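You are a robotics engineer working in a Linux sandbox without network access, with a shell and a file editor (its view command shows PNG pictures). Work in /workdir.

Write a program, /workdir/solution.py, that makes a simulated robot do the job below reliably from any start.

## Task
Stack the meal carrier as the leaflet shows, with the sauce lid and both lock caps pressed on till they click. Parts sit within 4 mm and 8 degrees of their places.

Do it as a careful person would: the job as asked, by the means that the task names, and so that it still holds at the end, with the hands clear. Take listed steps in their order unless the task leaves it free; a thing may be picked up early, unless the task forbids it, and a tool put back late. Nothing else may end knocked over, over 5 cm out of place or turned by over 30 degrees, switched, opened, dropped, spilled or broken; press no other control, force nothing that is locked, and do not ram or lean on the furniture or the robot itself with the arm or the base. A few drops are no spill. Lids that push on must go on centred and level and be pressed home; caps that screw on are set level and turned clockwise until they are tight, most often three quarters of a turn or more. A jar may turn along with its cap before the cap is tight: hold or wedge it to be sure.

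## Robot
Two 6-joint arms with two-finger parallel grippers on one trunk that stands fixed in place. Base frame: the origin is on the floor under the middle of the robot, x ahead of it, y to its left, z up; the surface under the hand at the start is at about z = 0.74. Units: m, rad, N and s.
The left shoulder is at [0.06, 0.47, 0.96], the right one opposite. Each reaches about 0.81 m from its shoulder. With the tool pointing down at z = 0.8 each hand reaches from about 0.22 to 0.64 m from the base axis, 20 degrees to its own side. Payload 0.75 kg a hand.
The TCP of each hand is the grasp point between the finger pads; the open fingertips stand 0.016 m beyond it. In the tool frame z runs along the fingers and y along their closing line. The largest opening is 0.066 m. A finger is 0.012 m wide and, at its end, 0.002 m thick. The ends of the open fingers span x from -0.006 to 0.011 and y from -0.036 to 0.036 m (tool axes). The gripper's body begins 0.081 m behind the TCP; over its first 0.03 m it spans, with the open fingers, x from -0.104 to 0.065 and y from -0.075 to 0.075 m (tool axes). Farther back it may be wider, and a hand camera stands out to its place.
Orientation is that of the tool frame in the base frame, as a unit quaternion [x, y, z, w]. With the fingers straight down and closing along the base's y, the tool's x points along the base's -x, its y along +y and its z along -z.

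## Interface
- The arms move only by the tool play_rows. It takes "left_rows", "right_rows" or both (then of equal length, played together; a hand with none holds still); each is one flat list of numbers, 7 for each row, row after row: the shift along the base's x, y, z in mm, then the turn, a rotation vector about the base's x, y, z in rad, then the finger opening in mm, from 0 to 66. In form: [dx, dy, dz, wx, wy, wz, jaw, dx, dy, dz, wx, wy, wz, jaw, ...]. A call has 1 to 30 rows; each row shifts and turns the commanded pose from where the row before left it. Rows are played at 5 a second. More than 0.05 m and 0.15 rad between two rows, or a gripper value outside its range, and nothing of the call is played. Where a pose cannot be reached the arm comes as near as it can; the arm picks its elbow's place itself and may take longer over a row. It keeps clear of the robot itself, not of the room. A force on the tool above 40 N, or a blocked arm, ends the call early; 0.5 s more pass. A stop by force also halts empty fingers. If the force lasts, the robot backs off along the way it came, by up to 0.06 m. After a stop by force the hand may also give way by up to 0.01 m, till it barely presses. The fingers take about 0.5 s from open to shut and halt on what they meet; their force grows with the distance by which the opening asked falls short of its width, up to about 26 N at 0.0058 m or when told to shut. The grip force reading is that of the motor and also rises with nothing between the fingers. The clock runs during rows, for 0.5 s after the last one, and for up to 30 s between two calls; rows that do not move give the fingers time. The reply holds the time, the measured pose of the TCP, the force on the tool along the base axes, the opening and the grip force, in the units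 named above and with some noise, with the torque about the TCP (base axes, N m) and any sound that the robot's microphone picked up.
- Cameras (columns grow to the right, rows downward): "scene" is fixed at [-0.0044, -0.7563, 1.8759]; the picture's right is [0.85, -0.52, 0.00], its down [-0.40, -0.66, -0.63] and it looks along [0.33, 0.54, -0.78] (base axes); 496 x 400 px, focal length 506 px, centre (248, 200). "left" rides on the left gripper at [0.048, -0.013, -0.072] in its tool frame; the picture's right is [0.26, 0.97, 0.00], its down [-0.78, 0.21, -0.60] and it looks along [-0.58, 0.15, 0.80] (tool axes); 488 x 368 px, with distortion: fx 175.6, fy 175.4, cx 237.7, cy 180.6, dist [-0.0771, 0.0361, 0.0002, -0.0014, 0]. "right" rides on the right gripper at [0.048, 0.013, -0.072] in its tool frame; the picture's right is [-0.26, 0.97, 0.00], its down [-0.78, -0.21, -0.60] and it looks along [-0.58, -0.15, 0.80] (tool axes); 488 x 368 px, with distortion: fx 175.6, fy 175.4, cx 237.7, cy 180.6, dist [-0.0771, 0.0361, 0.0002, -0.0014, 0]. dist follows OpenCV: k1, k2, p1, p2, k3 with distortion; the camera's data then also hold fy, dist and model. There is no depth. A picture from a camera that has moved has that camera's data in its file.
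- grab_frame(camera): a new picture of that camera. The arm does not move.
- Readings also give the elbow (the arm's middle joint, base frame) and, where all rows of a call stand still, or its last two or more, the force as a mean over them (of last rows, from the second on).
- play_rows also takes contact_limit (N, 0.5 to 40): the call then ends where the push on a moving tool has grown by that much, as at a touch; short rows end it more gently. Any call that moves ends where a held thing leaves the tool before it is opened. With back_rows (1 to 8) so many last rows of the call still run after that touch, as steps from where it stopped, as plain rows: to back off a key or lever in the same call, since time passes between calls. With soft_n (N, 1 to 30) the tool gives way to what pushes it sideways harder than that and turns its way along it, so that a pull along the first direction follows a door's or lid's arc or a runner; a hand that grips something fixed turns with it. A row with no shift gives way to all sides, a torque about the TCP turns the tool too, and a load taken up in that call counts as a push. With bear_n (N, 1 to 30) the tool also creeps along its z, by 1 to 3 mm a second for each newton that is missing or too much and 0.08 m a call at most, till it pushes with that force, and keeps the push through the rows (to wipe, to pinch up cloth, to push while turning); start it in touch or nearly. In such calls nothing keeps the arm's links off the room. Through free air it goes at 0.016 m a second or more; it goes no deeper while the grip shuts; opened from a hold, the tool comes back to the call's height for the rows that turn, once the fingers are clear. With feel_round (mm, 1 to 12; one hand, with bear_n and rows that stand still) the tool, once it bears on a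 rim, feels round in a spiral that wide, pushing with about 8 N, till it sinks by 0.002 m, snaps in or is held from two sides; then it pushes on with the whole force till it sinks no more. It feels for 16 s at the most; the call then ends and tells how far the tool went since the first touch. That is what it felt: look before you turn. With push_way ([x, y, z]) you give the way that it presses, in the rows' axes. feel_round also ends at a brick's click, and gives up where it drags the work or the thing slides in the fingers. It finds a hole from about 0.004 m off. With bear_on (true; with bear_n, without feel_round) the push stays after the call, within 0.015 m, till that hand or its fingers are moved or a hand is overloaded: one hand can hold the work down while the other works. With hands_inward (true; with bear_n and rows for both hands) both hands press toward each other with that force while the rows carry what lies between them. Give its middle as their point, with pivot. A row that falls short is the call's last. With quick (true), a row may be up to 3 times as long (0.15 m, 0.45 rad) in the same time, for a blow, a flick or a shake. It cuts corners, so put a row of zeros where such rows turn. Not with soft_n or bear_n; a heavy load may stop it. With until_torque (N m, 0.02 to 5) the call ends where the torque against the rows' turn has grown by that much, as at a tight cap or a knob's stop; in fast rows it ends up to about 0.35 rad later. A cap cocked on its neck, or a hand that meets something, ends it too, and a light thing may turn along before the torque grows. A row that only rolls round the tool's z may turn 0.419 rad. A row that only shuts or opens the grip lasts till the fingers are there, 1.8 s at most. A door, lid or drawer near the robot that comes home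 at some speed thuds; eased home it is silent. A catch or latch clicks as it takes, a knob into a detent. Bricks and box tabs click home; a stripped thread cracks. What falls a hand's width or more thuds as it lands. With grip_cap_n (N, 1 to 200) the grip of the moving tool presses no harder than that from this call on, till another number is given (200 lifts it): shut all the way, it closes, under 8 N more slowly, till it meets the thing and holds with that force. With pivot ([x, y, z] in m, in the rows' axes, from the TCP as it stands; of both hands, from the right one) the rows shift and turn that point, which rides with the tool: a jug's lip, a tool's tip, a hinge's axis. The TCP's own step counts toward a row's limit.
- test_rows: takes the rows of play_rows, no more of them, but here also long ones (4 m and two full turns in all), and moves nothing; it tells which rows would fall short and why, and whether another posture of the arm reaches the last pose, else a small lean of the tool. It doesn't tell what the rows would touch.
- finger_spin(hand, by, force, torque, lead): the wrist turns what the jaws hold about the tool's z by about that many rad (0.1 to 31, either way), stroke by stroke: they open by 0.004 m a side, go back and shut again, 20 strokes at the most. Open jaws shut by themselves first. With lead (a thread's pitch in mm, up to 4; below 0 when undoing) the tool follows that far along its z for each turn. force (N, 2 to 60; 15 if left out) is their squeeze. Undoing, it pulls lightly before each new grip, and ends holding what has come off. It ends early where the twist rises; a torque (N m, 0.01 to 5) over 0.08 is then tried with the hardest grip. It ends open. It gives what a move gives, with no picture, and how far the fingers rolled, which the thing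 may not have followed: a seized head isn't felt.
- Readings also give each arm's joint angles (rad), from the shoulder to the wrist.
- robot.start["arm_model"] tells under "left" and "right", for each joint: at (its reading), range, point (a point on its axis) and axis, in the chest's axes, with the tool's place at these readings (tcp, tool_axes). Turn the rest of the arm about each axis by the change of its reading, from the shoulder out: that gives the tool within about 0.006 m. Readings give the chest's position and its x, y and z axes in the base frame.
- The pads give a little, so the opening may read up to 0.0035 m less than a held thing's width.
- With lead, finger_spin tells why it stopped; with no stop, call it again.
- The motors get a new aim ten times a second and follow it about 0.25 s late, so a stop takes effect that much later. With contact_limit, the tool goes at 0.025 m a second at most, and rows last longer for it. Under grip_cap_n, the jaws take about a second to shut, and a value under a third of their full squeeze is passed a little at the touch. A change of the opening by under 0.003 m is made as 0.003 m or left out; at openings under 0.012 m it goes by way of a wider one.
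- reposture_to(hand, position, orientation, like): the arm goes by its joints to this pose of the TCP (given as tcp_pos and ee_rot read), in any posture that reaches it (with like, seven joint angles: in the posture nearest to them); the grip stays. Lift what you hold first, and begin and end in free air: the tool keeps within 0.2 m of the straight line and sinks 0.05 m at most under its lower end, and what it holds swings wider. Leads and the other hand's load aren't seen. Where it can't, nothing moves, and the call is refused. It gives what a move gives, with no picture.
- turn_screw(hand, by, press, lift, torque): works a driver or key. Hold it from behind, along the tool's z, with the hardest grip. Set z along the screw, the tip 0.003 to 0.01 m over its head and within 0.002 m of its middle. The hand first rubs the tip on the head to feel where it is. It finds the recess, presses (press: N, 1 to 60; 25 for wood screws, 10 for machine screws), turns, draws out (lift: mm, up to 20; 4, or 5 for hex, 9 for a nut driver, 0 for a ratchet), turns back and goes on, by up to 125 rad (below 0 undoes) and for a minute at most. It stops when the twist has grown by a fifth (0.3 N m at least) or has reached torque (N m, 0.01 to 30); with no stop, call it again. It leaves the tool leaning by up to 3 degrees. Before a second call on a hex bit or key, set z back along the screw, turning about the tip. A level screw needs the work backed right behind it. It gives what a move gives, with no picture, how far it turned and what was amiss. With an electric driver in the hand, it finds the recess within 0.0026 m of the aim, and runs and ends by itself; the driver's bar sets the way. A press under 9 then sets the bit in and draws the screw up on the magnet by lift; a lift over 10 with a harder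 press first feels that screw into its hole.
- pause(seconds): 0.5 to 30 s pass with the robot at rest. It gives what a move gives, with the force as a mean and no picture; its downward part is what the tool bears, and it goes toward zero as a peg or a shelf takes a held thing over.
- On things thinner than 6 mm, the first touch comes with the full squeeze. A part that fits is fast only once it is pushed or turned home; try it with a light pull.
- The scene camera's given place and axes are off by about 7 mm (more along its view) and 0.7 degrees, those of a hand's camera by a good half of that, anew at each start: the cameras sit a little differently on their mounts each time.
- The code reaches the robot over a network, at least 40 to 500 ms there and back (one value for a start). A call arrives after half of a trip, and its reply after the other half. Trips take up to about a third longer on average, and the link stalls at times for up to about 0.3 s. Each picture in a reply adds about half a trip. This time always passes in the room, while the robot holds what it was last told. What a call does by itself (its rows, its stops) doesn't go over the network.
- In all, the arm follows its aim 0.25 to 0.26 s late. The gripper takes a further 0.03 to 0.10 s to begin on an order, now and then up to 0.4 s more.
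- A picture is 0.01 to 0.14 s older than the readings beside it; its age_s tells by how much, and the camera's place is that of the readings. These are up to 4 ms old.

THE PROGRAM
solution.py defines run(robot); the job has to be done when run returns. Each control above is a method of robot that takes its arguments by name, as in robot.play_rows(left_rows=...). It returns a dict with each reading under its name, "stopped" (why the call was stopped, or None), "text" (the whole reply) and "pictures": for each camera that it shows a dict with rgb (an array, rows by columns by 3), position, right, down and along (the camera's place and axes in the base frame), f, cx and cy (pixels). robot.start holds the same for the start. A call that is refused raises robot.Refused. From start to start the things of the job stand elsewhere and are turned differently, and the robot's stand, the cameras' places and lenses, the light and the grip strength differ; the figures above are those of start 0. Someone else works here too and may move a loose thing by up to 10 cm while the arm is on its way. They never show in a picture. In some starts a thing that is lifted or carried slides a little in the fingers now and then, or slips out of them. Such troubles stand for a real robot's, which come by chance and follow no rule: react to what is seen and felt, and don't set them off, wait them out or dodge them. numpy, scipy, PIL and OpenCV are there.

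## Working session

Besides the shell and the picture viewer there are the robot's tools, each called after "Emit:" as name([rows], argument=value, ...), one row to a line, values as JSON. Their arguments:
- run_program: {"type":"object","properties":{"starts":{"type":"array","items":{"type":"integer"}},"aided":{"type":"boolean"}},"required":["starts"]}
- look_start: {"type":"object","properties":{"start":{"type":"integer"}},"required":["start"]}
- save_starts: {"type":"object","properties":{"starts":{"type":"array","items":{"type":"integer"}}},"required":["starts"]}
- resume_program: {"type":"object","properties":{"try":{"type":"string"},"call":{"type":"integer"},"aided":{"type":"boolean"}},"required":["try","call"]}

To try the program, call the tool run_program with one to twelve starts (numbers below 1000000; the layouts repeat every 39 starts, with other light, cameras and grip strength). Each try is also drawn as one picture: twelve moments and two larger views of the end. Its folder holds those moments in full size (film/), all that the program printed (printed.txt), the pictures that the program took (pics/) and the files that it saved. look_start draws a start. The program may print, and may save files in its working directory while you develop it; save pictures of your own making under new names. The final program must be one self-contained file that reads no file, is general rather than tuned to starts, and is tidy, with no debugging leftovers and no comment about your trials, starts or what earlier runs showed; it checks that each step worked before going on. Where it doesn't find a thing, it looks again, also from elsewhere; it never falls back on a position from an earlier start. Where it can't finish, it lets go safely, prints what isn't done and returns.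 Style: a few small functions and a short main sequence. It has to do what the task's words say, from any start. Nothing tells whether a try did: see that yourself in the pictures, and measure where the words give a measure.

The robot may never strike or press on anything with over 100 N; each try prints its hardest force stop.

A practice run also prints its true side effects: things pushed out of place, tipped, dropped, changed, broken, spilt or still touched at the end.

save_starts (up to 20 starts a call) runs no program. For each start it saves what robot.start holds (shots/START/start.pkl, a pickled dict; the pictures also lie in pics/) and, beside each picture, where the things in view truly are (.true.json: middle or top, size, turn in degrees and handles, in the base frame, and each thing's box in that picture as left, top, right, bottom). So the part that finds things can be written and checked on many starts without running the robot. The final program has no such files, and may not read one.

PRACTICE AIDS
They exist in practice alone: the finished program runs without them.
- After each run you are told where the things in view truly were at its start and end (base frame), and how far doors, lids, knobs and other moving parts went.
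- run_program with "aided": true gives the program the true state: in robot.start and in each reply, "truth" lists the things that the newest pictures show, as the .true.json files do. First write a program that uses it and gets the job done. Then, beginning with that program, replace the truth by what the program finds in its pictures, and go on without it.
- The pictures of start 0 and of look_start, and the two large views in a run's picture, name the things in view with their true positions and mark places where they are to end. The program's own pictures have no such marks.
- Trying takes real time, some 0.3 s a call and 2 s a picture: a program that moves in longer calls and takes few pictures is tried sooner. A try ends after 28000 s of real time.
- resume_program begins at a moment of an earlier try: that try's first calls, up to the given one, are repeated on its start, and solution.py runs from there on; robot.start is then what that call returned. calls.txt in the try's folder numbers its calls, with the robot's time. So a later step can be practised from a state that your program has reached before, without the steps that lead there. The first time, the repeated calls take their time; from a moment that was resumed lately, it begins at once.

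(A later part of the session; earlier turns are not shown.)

View /workdir/v/a.png

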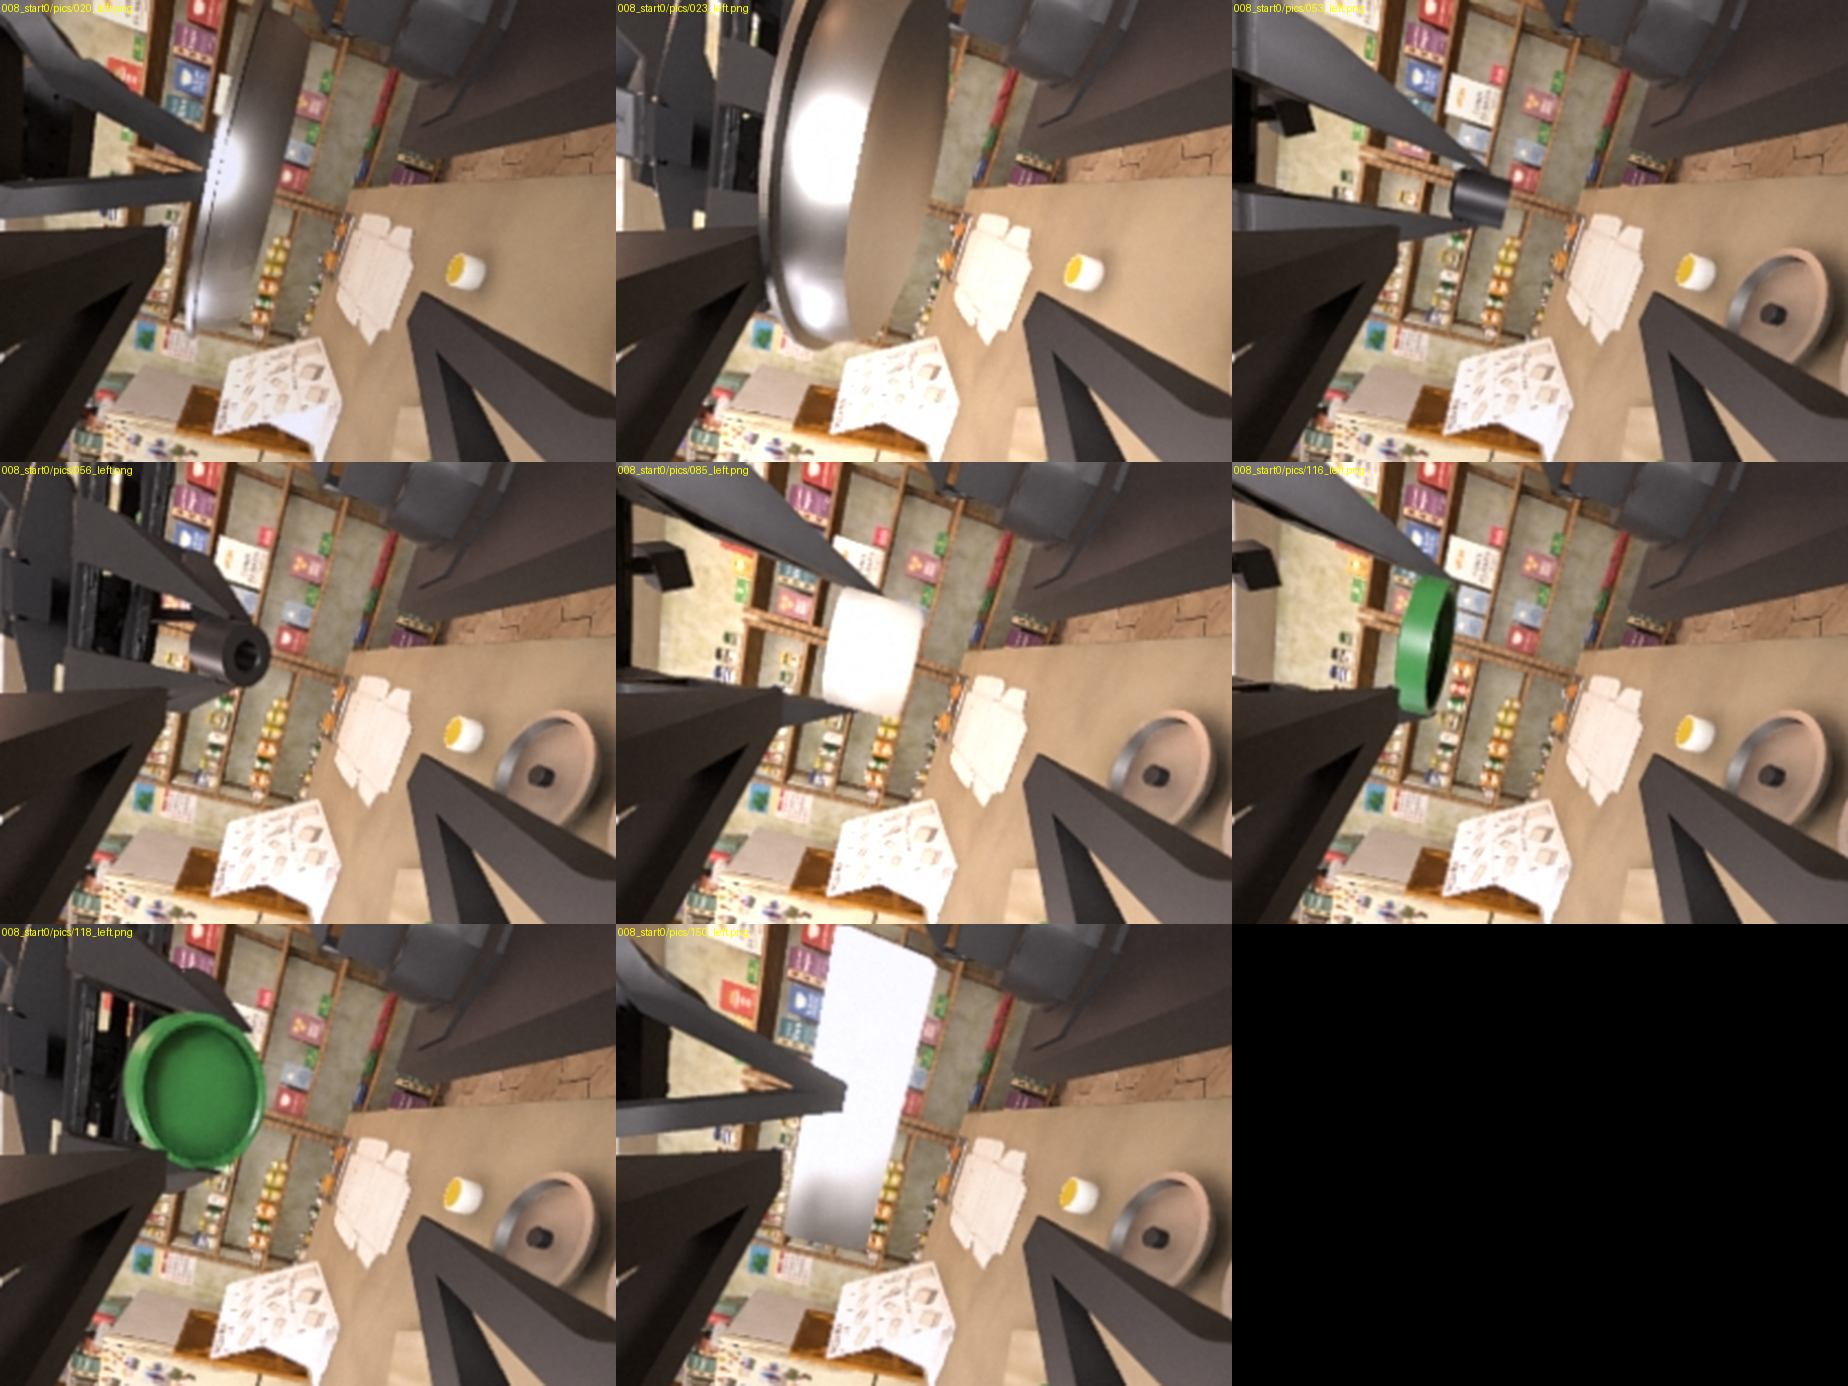

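View /workdir/v/b.png

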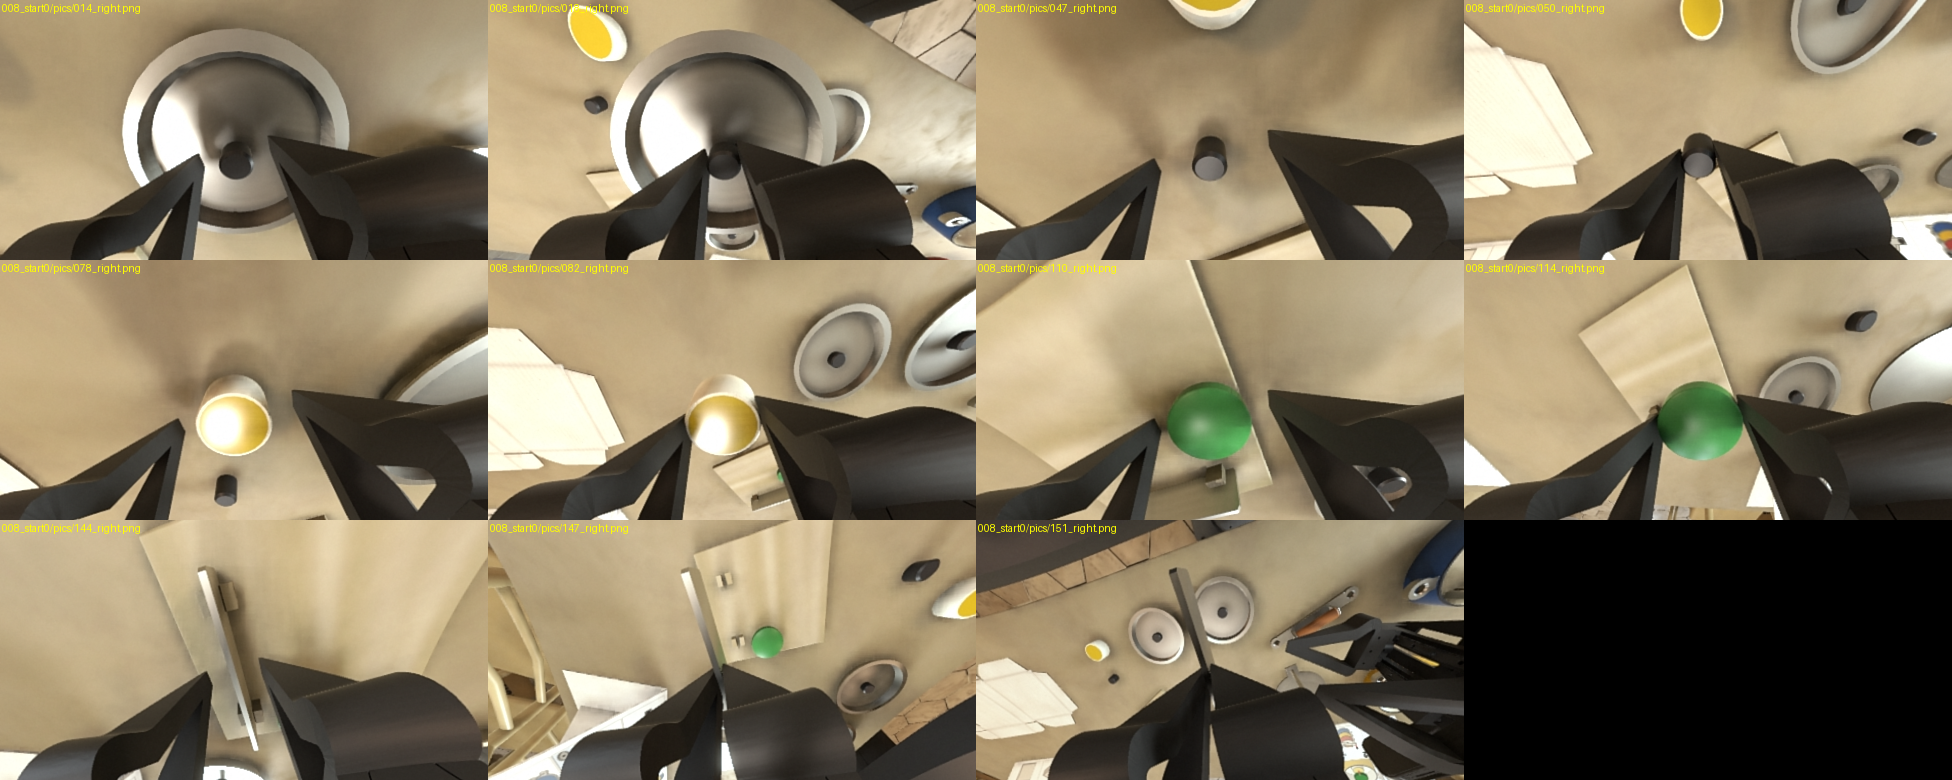

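```bash
cd /workdir && ls -la . dev runs v | head -120 && cat dev/arm1.py
```

```text
.:
total 56
drwxr-xr-x  8 agent agent 4096 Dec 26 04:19 .
drwxr-xr-x 22 root  root  4096 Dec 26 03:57 ..
drwxr-xr-x  2 agent agent 4096 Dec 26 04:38 dev
drwxr-xr-x  2 agent agent 4096 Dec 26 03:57 pics
drwxr-xr-x  9 agent agent 4096 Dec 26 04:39 runs
drwxr-xr-x 42 agent agent 4096 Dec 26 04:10 shots
-rw-r--r--  1 agent agent 5663 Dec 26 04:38 solution.py
drwxr-xr-x  3 agent agent 4096 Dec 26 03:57 start0
-rw-r--r--  1 agent agent  924 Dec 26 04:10 tab.py
-rw-r--r--  1 agent agent 1834 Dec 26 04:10 tab2.py
-rw-r--r--  1 agent agent  659 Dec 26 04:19 tab3.py
drwxr-xr-x  2 agent agent 4096 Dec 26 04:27 v
-rw-r--r--  1 agent agent  803 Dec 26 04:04 view.py

dev:
total 68
drwxr-xr-x 2 agent agent 4096 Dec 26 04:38 .
drwxr-xr-x 8 agent agent 4096 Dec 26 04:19 ..
-rw-r--r-- 1 agent agent 4123 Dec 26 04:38 arm1.py
-rw-r--r-- 1 agent agent 4603 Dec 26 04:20 base.py
-rw-r--r-- 1 agent agent  994 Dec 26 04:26 c1.py
-rw-r--r-- 1 agent agent 2475 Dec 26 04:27 c2.py
-rw-r--r-- 1 agent agent  858 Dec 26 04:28 c3.py
-rw-r--r-- 1 agent agent 2195 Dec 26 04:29 c4.py
-rw-r--r-- 1 agent agent  872 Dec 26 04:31 c5.py
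-rw-r--r-- 1 agent agent 1054 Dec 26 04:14 e1.py
-rw-r--r-- 1 agent agent 1466 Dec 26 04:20 e2.py
-rw-r--r-- 1 agent agent  830 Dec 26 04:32 e3.py
-rw-r--r-- 1 agent agent 1540 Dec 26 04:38 e4.py
-rw-r--r-- 1 agent agent  384 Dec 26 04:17 notes.py
-rw-r--r-- 1 agent agent 3690 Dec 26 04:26 vis0.py

runs:
total 36
drwxr-xr-x 9 agent agent 4096 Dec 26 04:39 .
drwxr-xr-x 8 agent agent 4096 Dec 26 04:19 ..
drwxr-xr-x 3 agent agent 4096 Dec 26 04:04 002_start1
drwxr-xr-x 4 agent agent 4096 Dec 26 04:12 004_start0
drwxr-xr-x 4 agent agent 4096 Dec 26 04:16 005_start0
drwxr-xr-x 4 agent agent 4096 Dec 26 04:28 006_start0
drwxr-xr-x 4 agent agent 4096 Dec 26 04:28 006_start39
drwxr-xr-x 4 agent agent 4096 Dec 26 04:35 007_start0
drwxr-xr-x 4 agent agent 4096 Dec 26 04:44 008_start0

v:
total 3776
drwxr-xr-x 2 agent agent    4096 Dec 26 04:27 .
drwxr-xr-x 8 agent agent    4096 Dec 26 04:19 ..
-rw-r--r-- 1 agent agent 2292960 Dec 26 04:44 a.png
-rw-r--r-- 1 agent agent 1559047 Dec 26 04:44 b.png
-rw-r--r-- 1 agent agent    2197 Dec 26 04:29 o39.txt
import numpy as np, pickle, cv2
from scipy.spatial.transform import Rotation as Rot
np.set_printoptions(precision=4,suppress=True,linewidth=200)
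LOG=[]
def rv(v): return Rot.from_rotvec(v).as_matrix()
def vr(R): return Rot.from_matrix(R).as_rotvec()
def rz(a): return rv([0,0,a])
def ry(a): return rv([0,a,0])
rad=np.radians
def save(): pickle.dump(LOG,open('log.pkl','wb'))
BAND=np.array([2,12,8,4,4,3])*1e-3
CAL={'left':(rad([.73,.2,.15,-2.68,-2.41,1.07]),np.array([-7.8,-.4,2.3])*1e-3),'right':(rad([.72,.6,-.35,-2.76,1.88,-4.1]),np.array([5.1,2.3,2.7])*1e-3)}
class Arm:
    def __init__(s,robot,side):
        s.r=robot;s.side=side;s.g=-1 if side=='left' else 1;s.sh=np.array([.06,-.47*s.g,.96]);s.take(robot.start);s.slack=np.zeros(6);s.jaw=66 if s.w>.064 else 0
        s.off,s.base=CAL[side]
    def fk(s,q):
        A=rz(s.g*q[0])@ry(q[1]);p=s.sh+A@[.0595,0,.3];A=A@ry(q[2]);p=p+A@[0,0,.3]
        A=A@rz(s.g*q[3])@ry(q[4])@rz(s.g*q[5]);return p+.2*A[:,2],A
    def ik(s,p,R):
        W=np.array(p)-.2*R[:,2]-s.sh;L1,L2,a0=.30584,.3,.1958;c=(W@W-L1*L1-L2*L2)/(2*L1*L2)
        if c>1: return None
        b=np.arccos(c);az=np.arctan2(W[1],W[0]);q2=np.arctan2(np.hypot(W[0],W[1]),W[2])-np.arctan2(L2*np.sin(b),L1+L2*np.cos(b))-a0
        q5,q6,q7=Rot.from_matrix((rz(az)@ry(q2+b+a0)).T@R).as_euler('ZYZ')
        return np.array([s.g*az,q2,b+a0,s.g*q5,q6,s.g*q7])
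    def take(s,d):
        s.d=d;k=s.side;q=np.delete(d[k+'_joint angles'],2);p,R=s.fk(q);s.q=s.ik(d[k+'_tcp_pos'],R)
        if s.q is None or abs(s.q-q).max()>.02: s.q=q
        s.w=d[k+'_grip_width'];s.F=np.array(d[k+'_contact_force'])
    def pose(s): p,R=s.fk(s.q+s.off);return p+s.base,R
    def solve(s,p,R):
        q=s.ik(np.array(p)-s.base,R);return None if q is None else q-s.off
    def play(s,Q,rest=1,**kw):
        P=[s.fk(q) for q in Q];q0=s.q
        rows=[[*((b[0]-c[0])*1000),*vr(b[1]@c[1].T),s.jaw] for c,b in zip(P,P[1:])]+[[0]*6+[s.jaw]]*rest
        for i in range(0,len(rows),30):
            d=s.r.play_rows(**{s.side+'_rows':[float(x) for r in rows[i:i+30] for x in r]},**kw);s.take(d);LOG.append(('rows',s.side,d))
            x=[l for l in d['text'].split('\n') if not l.startswith(('clock','left_','right_','chest','left joints allow','right joints allow'))]
            if x or d['stopped']: print('   !!',d['stopped'],x)
        s.slack=np.clip(s.slack+Q[-1]-Q[0]-(s.q-q0),-BAND,BAND);return d
    def goq(s,q1,line=False,step=.045,**kw):
        e=q1-s.q;q1=q1+np.where(abs(e)>.0015,np.sign(e)*BAND-s.slack,-e);n=1;p0,p1=s.fk(s.q)[0],s.fk(q1)[0]
        while True:
            Q=[s.q+(q1-s.q)*t for t in np.linspace(0,1,n+1)]
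            if line and n>1: Q=[s.ik(p0+(p1-p0)*t,s.fk(q)[1]) for q,t in zip(Q,np.linspace(0,1,n+1))]
            P=[s.fk(q) for q in Q]
            if all(np.linalg.norm(b[0]-c[0])<step and np.linalg.norm(vr(b[1]@c[1].T))<.145 for c,b in zip(P,P[1:])): break
            n+=1
        return s.play(Q,**kw)
    def go(s,p,R=None,tol=None,**kw):
        R=s.R if R is None else R;s.R=R;p=np.array(p,float);s.p=p;q=s.solve(p,R)
        if q is None or abs(q[5])>3.03 or q[1]>1.2 or abs(q[3])>3 or not .1<q[4]<2.15: print('BAD',p,q);raise RuntimeError
        d=s.goq(q,**kw);E=[(s.pose()[0]-p)*1000]
        while tol and np.linalg.norm(E[-1])>tol and len(E)<6: d=s.goq(q,rest=0);E.append((s.pose()[0]-p)*1000)
        print(s.side,d['clock'],p,'err',*[e.round(1) for e in E],np.degrees(vr(s.pose()[1]@R.T)).round(1),'F',s.F,'w',s.w);return d
    def grip(s,jaw,**kw):
        s.jaw=jaw;d=s.play([s.q],rest=2,**kw);print(s.side,'grip',jaw,s.w,d[s.side+'_grasp_force']);return d
    def pic(s,tag='',cam=None):
        d=s.r.grab_frame(camera=cam or s.side);LOG.append(('pic',tag,d,s.d));return d
    def az(s,p): return np.arctan2(p[1]-s.sh[1],p[0]-s.sh[0])
def tool(az,tilt=0,roll=0): return rz(az)@ry(np.pi-rad(tilt))@rz(rad(roll))
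def watch(a,P,az,el,dist):
    "tool points at P along azimuth az, el degrees downward, camera on top, dist from the camera"
    R=tool(rad(az),90-el,180)@ry(rad(12));d=tool(rad(az),90-el,180)[:,2]
    a.go(np.array(P)-d*dist-R@[.048,.013*a.g,-.072],R,rest=2)
```

```bash
cd /workdir && cat dev/vis0.py && cat dev/c1.py && cat dev/c2.py && cat dev/c4.py && cat view.py tab2.py
```

```text
import numpy as np, cv2, pickle, sys
sys.path.insert(0,'/workdir/dev');sys.path.insert(0,'/workdir')
from base import *
class View:
    def __init__(s,pic):
        s.rgb=pic['rgb'];s.c=np.array(pic['position'],float)
        u,_,v=np.linalg.svd(np.array([pic['right'],pic['down'],pic['along']]).T);s.R=u@v
        s.f=np.array([pic['f'],pic.get('fy',pic['f'])]);s.pp=np.array([pic['cx'],pic['cy']])
        s.k=np.array(pic.get('dist',[0]*5),float)
        s.im=np.sqrt(s.rgb.astype('f')/255+.02)*100
        s.h,s.w=s.rgb.shape[:2];s.mask=np.ones((s.h,s.w),bool)
    def proj(s,P,c=None,R=None):
        Q=(np.asarray(P)-(s.c if c is None else c))@(s.R if R is None else R)
        z=np.maximum(Q[...,2],1e-3);x,y=Q[...,0]/z,Q[...,1]/z;r=np.minimum(x*x+y*y,4.5);k=s.k
        g=1+r*(k[0]+r*k[1])
        return np.stack([x*g+2*k[2]*x*y+k[3]*(r+2*x*x),y*g+k[2]*(r+2*y*y)+2*k[3]*x*y],-1)*s.f+s.pp+OFF
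    def ray(s,uv):
        K=np.array([[s.f[0],0,s.pp[0]+OFF],[0,s.f[1],s.pp[1]+OFF],[0,0,1]])
        x=cv2.undistortPointsIter(np.array(uv,float).reshape(-1,1,2),K,s.k,None,None,(3,50,1e-9)).reshape(-1,2)
        d=np.c_[x,np.ones(len(x))]@s.R.T;return d/np.linalg.norm(d,axis=1)[:,None]
    def samp(s,uv,im=None):
        uv=uv.astype('f');return cv2.remap(s.im if im is None else im,uv[...,0],uv[...,1],cv2.INTER_LINEAR,borderMode=cv2.BORDER_REPLICATE)
    def ok(s,uv):
        i=np.round(uv).astype(int);g=(i[...,0]>2)&(i[...,0]<s.w-3)&(i[...,1]>2)&(i[...,1]<s.h-3)
        return g&s.mask[np.clip(i[...,1],0,s.h-1),np.clip(i[...,0],0,s.w-1)]
OFF=-.5
def circ(c,r,n=48,ax=np.eye(3)):
    a=np.arange(n)*2*np.pi/n;d=np.outer(np.cos(a),ax[:,0])+np.outer(np.sin(a),ax[:,1]);t=np.outer(-np.sin(a),ax[:,0])+np.outer(np.cos(a),ax[:,1])
    return np.array(c)+r*d,t
def seg(a,b,n=12):
    a,b=np.array(a,float),np.array(b,float);return a+np.outer((np.arange(n)+.5)/n,b-a),np.tile((b-a)/np.linalg.norm(b-a),(n,1))
def normals(v,P,T,c=None,R=None):
    u=v.proj(P,c,R);t=v.proj(P+T*1e-4,c,R)-u;t/=np.linalg.norm(t,axis=-1,keepdims=True)+1e-12
    return u,np.stack([t[...,1],-t[...,0]],-1)
def edges(v,u,n,rng,kind=None,sig=None):
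    st=np.arange(-rng-2,rng+2.01,.5);t=np.stack([-n[:,1],n[:,0]],1)
    pr=sum(v.samp(u[:,None]+st[None,:,None]*n[:,None]+k*t[:,None]) for k in(-1,0,1))/3
    g=np.linalg.norm(pr[:,5:-3]-pr[:,3:-5]+.5*(pr[:,6:-2]-pr[:,2:-6]),axis=2)/2
    if kind is not None:
        y=pr.mean(2);val=np.maximum(0,np.minimum(y[:,8:],y[:,:-8])-y[:,4:-4])+0.2*np.maximum(0,(y[:,8:]+y[:,:-8])/2-y[:,4:-4])
        g=np.where(kind[:,None]==1,val,g)
    st=st[4:-4];pk=(g[:,1:-1]>=g[:,2:])&(g[:,1:-1]>g[:,:-2])
    sc=np.where(pk,np.sqrt(g[:,1:-1])*np.exp(-.5*(st[1:-1]/(sig or rng*.7))**2),0);i=sc.argmax(1)+1;a=np.arange(len(u))
    l,m,r=g[a,i-1],g[a,i],g[a,i+1];o=st[i]+.25*(l-r)/np.minimum(l-2*m+r,-1e-6)
    return o,np.where(sc.max(1)>0,m,0)
def draw(v,P,k=2,c=None,R=None,im=None,col=(0,255,0)):
    if im is None: im=cv2.resize(v.rgb[...,::-1],None,fx=k,fy=k,interpolation=cv2.INTER_CUBIC)
    for p in (v.proj(P,c,R)+.5)*k-.5:
        if np.abs(p).max()<1e4: cv2.circle(im,(int(round(p[0])),int(round(p[1]))),1,col,-1)
    return im
def pics(run):
    out=[]
    for e in pickle.load(open(run+'/log.pkl','rb')):
        if e[0]=='pic':
            for k,p in e[2]['pictures'].items():
                v=View(p);v.side=k;v.tag=e[1];v.d=e[3];v.truth=e[2].get('truth');out.append(v)
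    return out
def tile(ims,cols,dst):
    h=max(i.shape[0] for i in ims);w=max(i.shape[1] for i in ims);o=np.zeros((h*((len(ims)+cols-1)//cols),w*cols,3),'uint8')
    for n,i in enumerate(ims): o[h*(n//cols):h*(n//cols)+i.shape[0],w*(n%cols):w*(n%cols)+i.shape[1]]=i
    cv2.imwrite(dst,o)
from vis0 import *
from tab2 import truth
def model(T):
    E=[]
    for x in T:
        c=np.array(x['centre'][:2]);n=x['name'];z=x['foot_top_z'][1];a=np.radians(x['yaw']);u=np.array([np.cos(a),np.sin(a)])
        if n=='carrier lid': E+=[(*circ([*c,.756],.0585,60),0),(*circ([*c,.756],.007,8),0)]
        if n.endswith('carrier pot'): E+=[(*circ([*c,.7945],.0563,60),1)]
        if n=='sauce tub': E+=[(*circ([*c,z],.0185,24),0)]
        if n=='sauce lid': E+=[(*circ([*c,z-.002],.0235,24),0)]
        if n=='lock cap': E+=[(*circ([*c,z-.006],.01,12),0)]
        if n=='carrier frame':
            E+=[(*circ([*c,.743],.061,40),0)]
            for g in(1,-1): E+=[(*seg([*(c+g*.071*u),.75],[*(c+g*.071*u),.935],20),1)]
    return np.vstack([e[0] for e in E]),np.vstack([e[1] for e in E]),np.concatenate([[e[2]]*len(e[0]) for e in E])
if __name__=='__main__':
    V=pics('runs/006_start0');P,T,K=model(truth(0))
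    tile([draw(V[i],P,1.3) for i in (0,1,2,4,6,7,9,18,19,20,24,26)],3,'v/a.png')
from c1 import *
def score(v,P,T,c,R,G):
    u,n=normals(v,P,T,c,R);ok=v.ok(u)&(((P-c)@R[:,2])>.03)
    j=v.samp(u[None],G)[0];e=j[:,0]*n[:,0]**2+2*j[:,1]*n[:,0]*n[:,1]+j[:,2]*n[:,1]**2
    return ((e-.5*(j[:,0]+j[:,2]))*ok).sum()
def tensor(v,s):
    im=cv2.GaussianBlur(v.im,(0,0),.8);gx=cv2.Sobel(im,-1,1,0)/8;gy=cv2.Sobel(im,-1,0,1)/8
    J=np.stack([(gx*gx).sum(2),(gx*gy).sum(2),(gy*gy).sum(2)],-1);J/=(J[...,:1]+J[...,2:]+6);J*=v.mask[...,None]
    return cv2.GaussianBlur(J,(0,0),s)
def pose(v,x,p): R=rv(x[:3]);return p+R@(v.c0-p)+x[3:],R@v.R0
def refine(v,P,T,K,x,p,rngs=(6,4,3,2,2),prior=np.array([.06]*3+[.008]*3)):
    for rng in rngs:
        c,R=pose(v,x,p);u,n=normals(v,P,T,c,R);ok=v.ok(u)&(((P-c)@R[:,2])>.03)&(np.linalg.norm(P-c,axis=1)<.6)
        Pk,u,n=P[ok],u[ok],n[ok]
        if len(u)<10: return x,0,np.eye(6),0
        o,m=edges(v,u,n,rng,K[ok]);J=np.stack([((v.proj(Pk,*pose(v,x+d*1e-5,p))-u)*n).sum(1)/1e-5 for d in np.eye(6)],1)
        dx=np.zeros(6)
        for it in range(4):
            r=o-J@dx;w=np.minimum(m/4,1)/(1+(r/(rng*.25))**2)**2
            H=J.T@(J*w[:,None])/.7+np.diag(prior**-2.);dx=np.linalg.solve(H,J.T@(w*o)/.7-x/prior**2)
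        x=x+dx
    return x,w.sum(),np.linalg.inv(H),len(w)
def masks(V):
    for s in('left','right'):
        A=np.array([v.rgb.max(2) for v in V if v.side==s and v.d[s+'_grip_width']>.06]);m=np.percentile(A,65,axis=0)<110
        m=cv2.morphologyEx(m.astype('uint8'),cv2.MORPH_OPEN,np.ones((3,3)));m=cv2.dilate(m,np.ones((9,9)))==0
        for v in V:
            if v.side==s: v.mask=m
if __name__=='__main__':
    run=sys.argv[1];V=pics(run);P,T,K=model(truth(0));masks(V);rng=np.random.default_rng(0);res=[];ims=[]
    for i,v in enumerate(V[:-8]):
        if v.side=='scene': continue
        v.c0,v.R0=v.c,v.R;p=np.array(v.d[v.side+'_tcp_pos']);G=tensor(v,2.5)
        X=rng.normal(size=(3000,6))*([.04]*3+[.005]*3);S=np.array([score(v,P,T,*pose(v,x,p),G) for x in X])
        best=max((refine(v,P,T,K,X[j],p) for j in np.argsort(-S)[:25]),key=lambda b:b[1])
        x=best[0];c,R=pose(v,x,p);q=np.array(v.d[v.side+'_joint angles'])
        print(i,v.side,np.round(q[[0,1,3,4,5,6]],2),np.round(np.degrees(x[:3]),2),np.round(x[3:]*1000,1),'n %d/%d'%(best[1],best[3]),np.round(np.sqrt(np.diag(best[2]))*([57]*3+[1000]*3),1),flush=True)
        res.append((i,v.side,q,p,v.c0,v.R0,c,R,best));ims.append(draw(v,P,.8,c,R))
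    pickle.dump(res,open(run+'/fit.pkl','wb'));tile(ims[::2],5,'v/a.png')
from c2 import *
def chain(side,q):
    g=-1 if side=='left' else 1
    A=rz(g*q[0]);p0=SH[side];ax=[np.array([0,0,g]),A[:,1]];pt=[p0,p0]
    A=A@ry(q[1]);p=p0+A@[.0595,0,.3];ax.append(A[:,1]);pt.append(p);A=A@ry(q[3]);p=p+A@[0,0,.3]
    ax.append(g*A[:,2]);A=A@rz(g*q[4]);ax.append(A[:,1]);A=A@ry(q[5]);ax.append(g*A[:,2]);pt+=[p,p,p]
    return np.array(ax),np.array(pt),p+.2*A[:,2]
def grav(side,q):
    ax,pt,tcp=chain(side,q);M=[((pt[1]+pt[2])/2,.8,1),((pt[2]+pt[3])/2,.75,2),(pt[3]+(tcp-pt[3])*.45,.75,5)]
    return np.array([sum(np.cross(c-pt[j],[0,0,-9.8*m])@ax[j] for c,m,l in M if l>=j) for j in range(6)])
def corr(side,q,x,c,R,sg):
    ax,pt,_=chain(side,q);t=grav(side,q);d=x[:6]+x[12:18]*t+x[21:27]*sg
    c=c+R@x[9:12];R=R@rv(x[6:9])
    for j in range(5,-1,-1):
        Q=rv(ax[j]*d[j]);c=pt[j]+Q@(c-pt[j]);R=Q@R
    return c+x[18:21],R
if __name__=='__main__':
  from scipy.optimize import least_squares
  for run in sys.argv[1:]:
    res=pickle.load(open(run+'/fit.pkl','rb'))
    for side in('left','right'):
      D=[r for r in res if r[1]==side]
      for name,sig in (('off+cam',[.05]*6+[.006]*3+[.003]*3+[1e-7]*15),('+grav',[.05]*6+[.006]*3+[.003]*3+[.003]*6+[1e-7]*9),('+base',[.05]*6+[.006]*3+[.003]*3+[.003]*6+[.004]*3+[1e-7]*6),('+lash',[.05]*6+[.006]*3+[.003]*3+[.003]*6+[.004]*3+[.005]*6)):
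        sig=np.array(sig)
        def f(y,raw=False):
            x=y*sig;o=[];pq=None
            for i,_,q,p,c0,R0,c,R,b in D:
                sg=np.sign(q-pq)[[0,1,3,4,5,6]] if pq is not None else np.zeros(6);pq=q
                c1,R1=corr(side,q,x,c0,R0,sg);w=vr(R1@R0.T);e=np.r_[w,c1-p-rv(w)@(c0-p)]-b[0]
                C=b[2]*4+np.diag([.001]*3+[.0003]*3)**2
                o.append(e if raw else np.linalg.solve(np.linalg.cholesky(C),e))
            return np.array(o) if raw else np.r_[np.concatenate(o),y]
        s=least_squares(f,np.zeros(27),loss='soft_l1');x=s.x*sig;e=f(s.x,1)
        print(run,side,name,'cost %.1f'%s.cost,'off',np.degrees(x[:6]).round(2),'cam',np.degrees(x[6:9]).round(2),(x[9:12]*1e3).round(1),'g',(x[12:18]*1e3).round(1),'b',(x[18:21]*1e3).round(1),'l',np.degrees(x[21:]).round(2),'med',(np.median(abs(e),0)*([57]*3+[1e3]*3)).round(2))
import sys
from PIL import Image
def up(src, dst, k=2, box=None, rot=0):
    im=Image.open(src).convert('RGB')
    if box: im=im.crop(box)
    if rot: im=im.rotate(rot,expand=True)
    im.resize((int(im.width*k),int(im.height*k)),Image.LANCZOS).save(dst)
def sheet(srcs,dst,cols=3,k=1,box=None):
    from PIL import ImageDraw
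    ims=[Image.open(s).convert('RGB') for s in srcs]
    if box: ims=[i.crop(box) for i in ims]
    ims=[i.resize((int(i.width*k),int(i.height*k)),Image.LANCZOS) for i in ims]
    w=max(i.width for i in ims);h=max(i.height for i in ims)
    o=Image.new('RGB',(w*cols,h*((len(ims)+cols-1)//cols)))
    for n,i in enumerate(ims):
        ImageDraw.Draw(i).text((2,2),'/'.join(srcs[n].split('/')[-3:]),fill=(255,255,0))
        o.paste(i,(w*(n%cols),h*(n//cols)))
    o.save(dst)
import json,glob,pickle,collections,numpy as np
import cv2
def truth(i):
    T={}
    for c in ('scene','left','right'):
        try: t=json.load(open(f'shots/{i}/pics/000_{c}.true.json'))['things']
        except Exception as e: continue
        for x in t: T[(x['name'],tuple(x['centre']))]=x
    return [x for x in T.values() if 'pizza' not in x['name']]
if __name__=='__main__':
  W=400;H=330
  im=np.full((H*7,W*6,3),255,np.uint8)
  col={'blue':(255,0,0),'yellow':(0,200,230),'red ':(0,0,255)}
  for i in range(40):
    ox,oy=W*(i%6),H*(i//6)
    P=lambda x,y:(int(ox+W/2-y*300),int(oy+H-(x+0.05)*300))
    cv2.putText(im,str(i),(ox+5,oy+20),0,0.7,(0,0,0),2)
    cv2.rectangle(im,(ox,oy),(ox+W,oy+H),(0,0,0))
    for s in (1,-1):
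        cv2.circle(im,P(.06,.47*s),4,(0,0,0),-1)
    for x in truth(i):
        if x.get('tilt',0)>0 or (x['name'] in('sauce tub','sauce lid','lock cap') and x['foot_top_z'][0]!=0.74): print(i,x['name'],x['centre'],x['yaw'],x['tilt'],x['foot_top_z'])
        c=x['centre'];a=np.radians(x['yaw']);u=np.array([np.cos(a),np.sin(a)]);v=np.array([-u[1],u[0]]);s=x['size']
        cc=(90,90,90)
        for k in col:
            if x['name'].startswith(k): cc=col[k]
        if x['name']=='sauce lid': cc=(0,170,0)
        if x['name']=='sauce tub': cc=(0,140,255)
        if x['name']=='lock cap': cc=(0,0,0)
        if 'pot' in x['name'] and 'div' not in x['name'] or 'frame' in x['name']:
            cv2.circle(im,P(*c[:2]),int(s[1]*150),cc,2)
            for g in(1,-1): cv2.circle(im,P(*(c[:2]+g*u*.071)),4,cc,2)
        elif abs(s[0]-s[1])<1e-3: cv2.circle(im,P(*c[:2]),int(s[1]*150),cc,2)
        else:
            cv2.polylines(im,[np.array([P(*(c[:2]+u*s[0]/2*g+v*s[1]/2*h)) for g,h in((1,1),(1,-1),(-1,-1),(-1,1))])],True,cc,1)
  cv2.imwrite('v/a.png',im[:H*4]);cv2.imwrite('v/b.png',im[H*4:])
```

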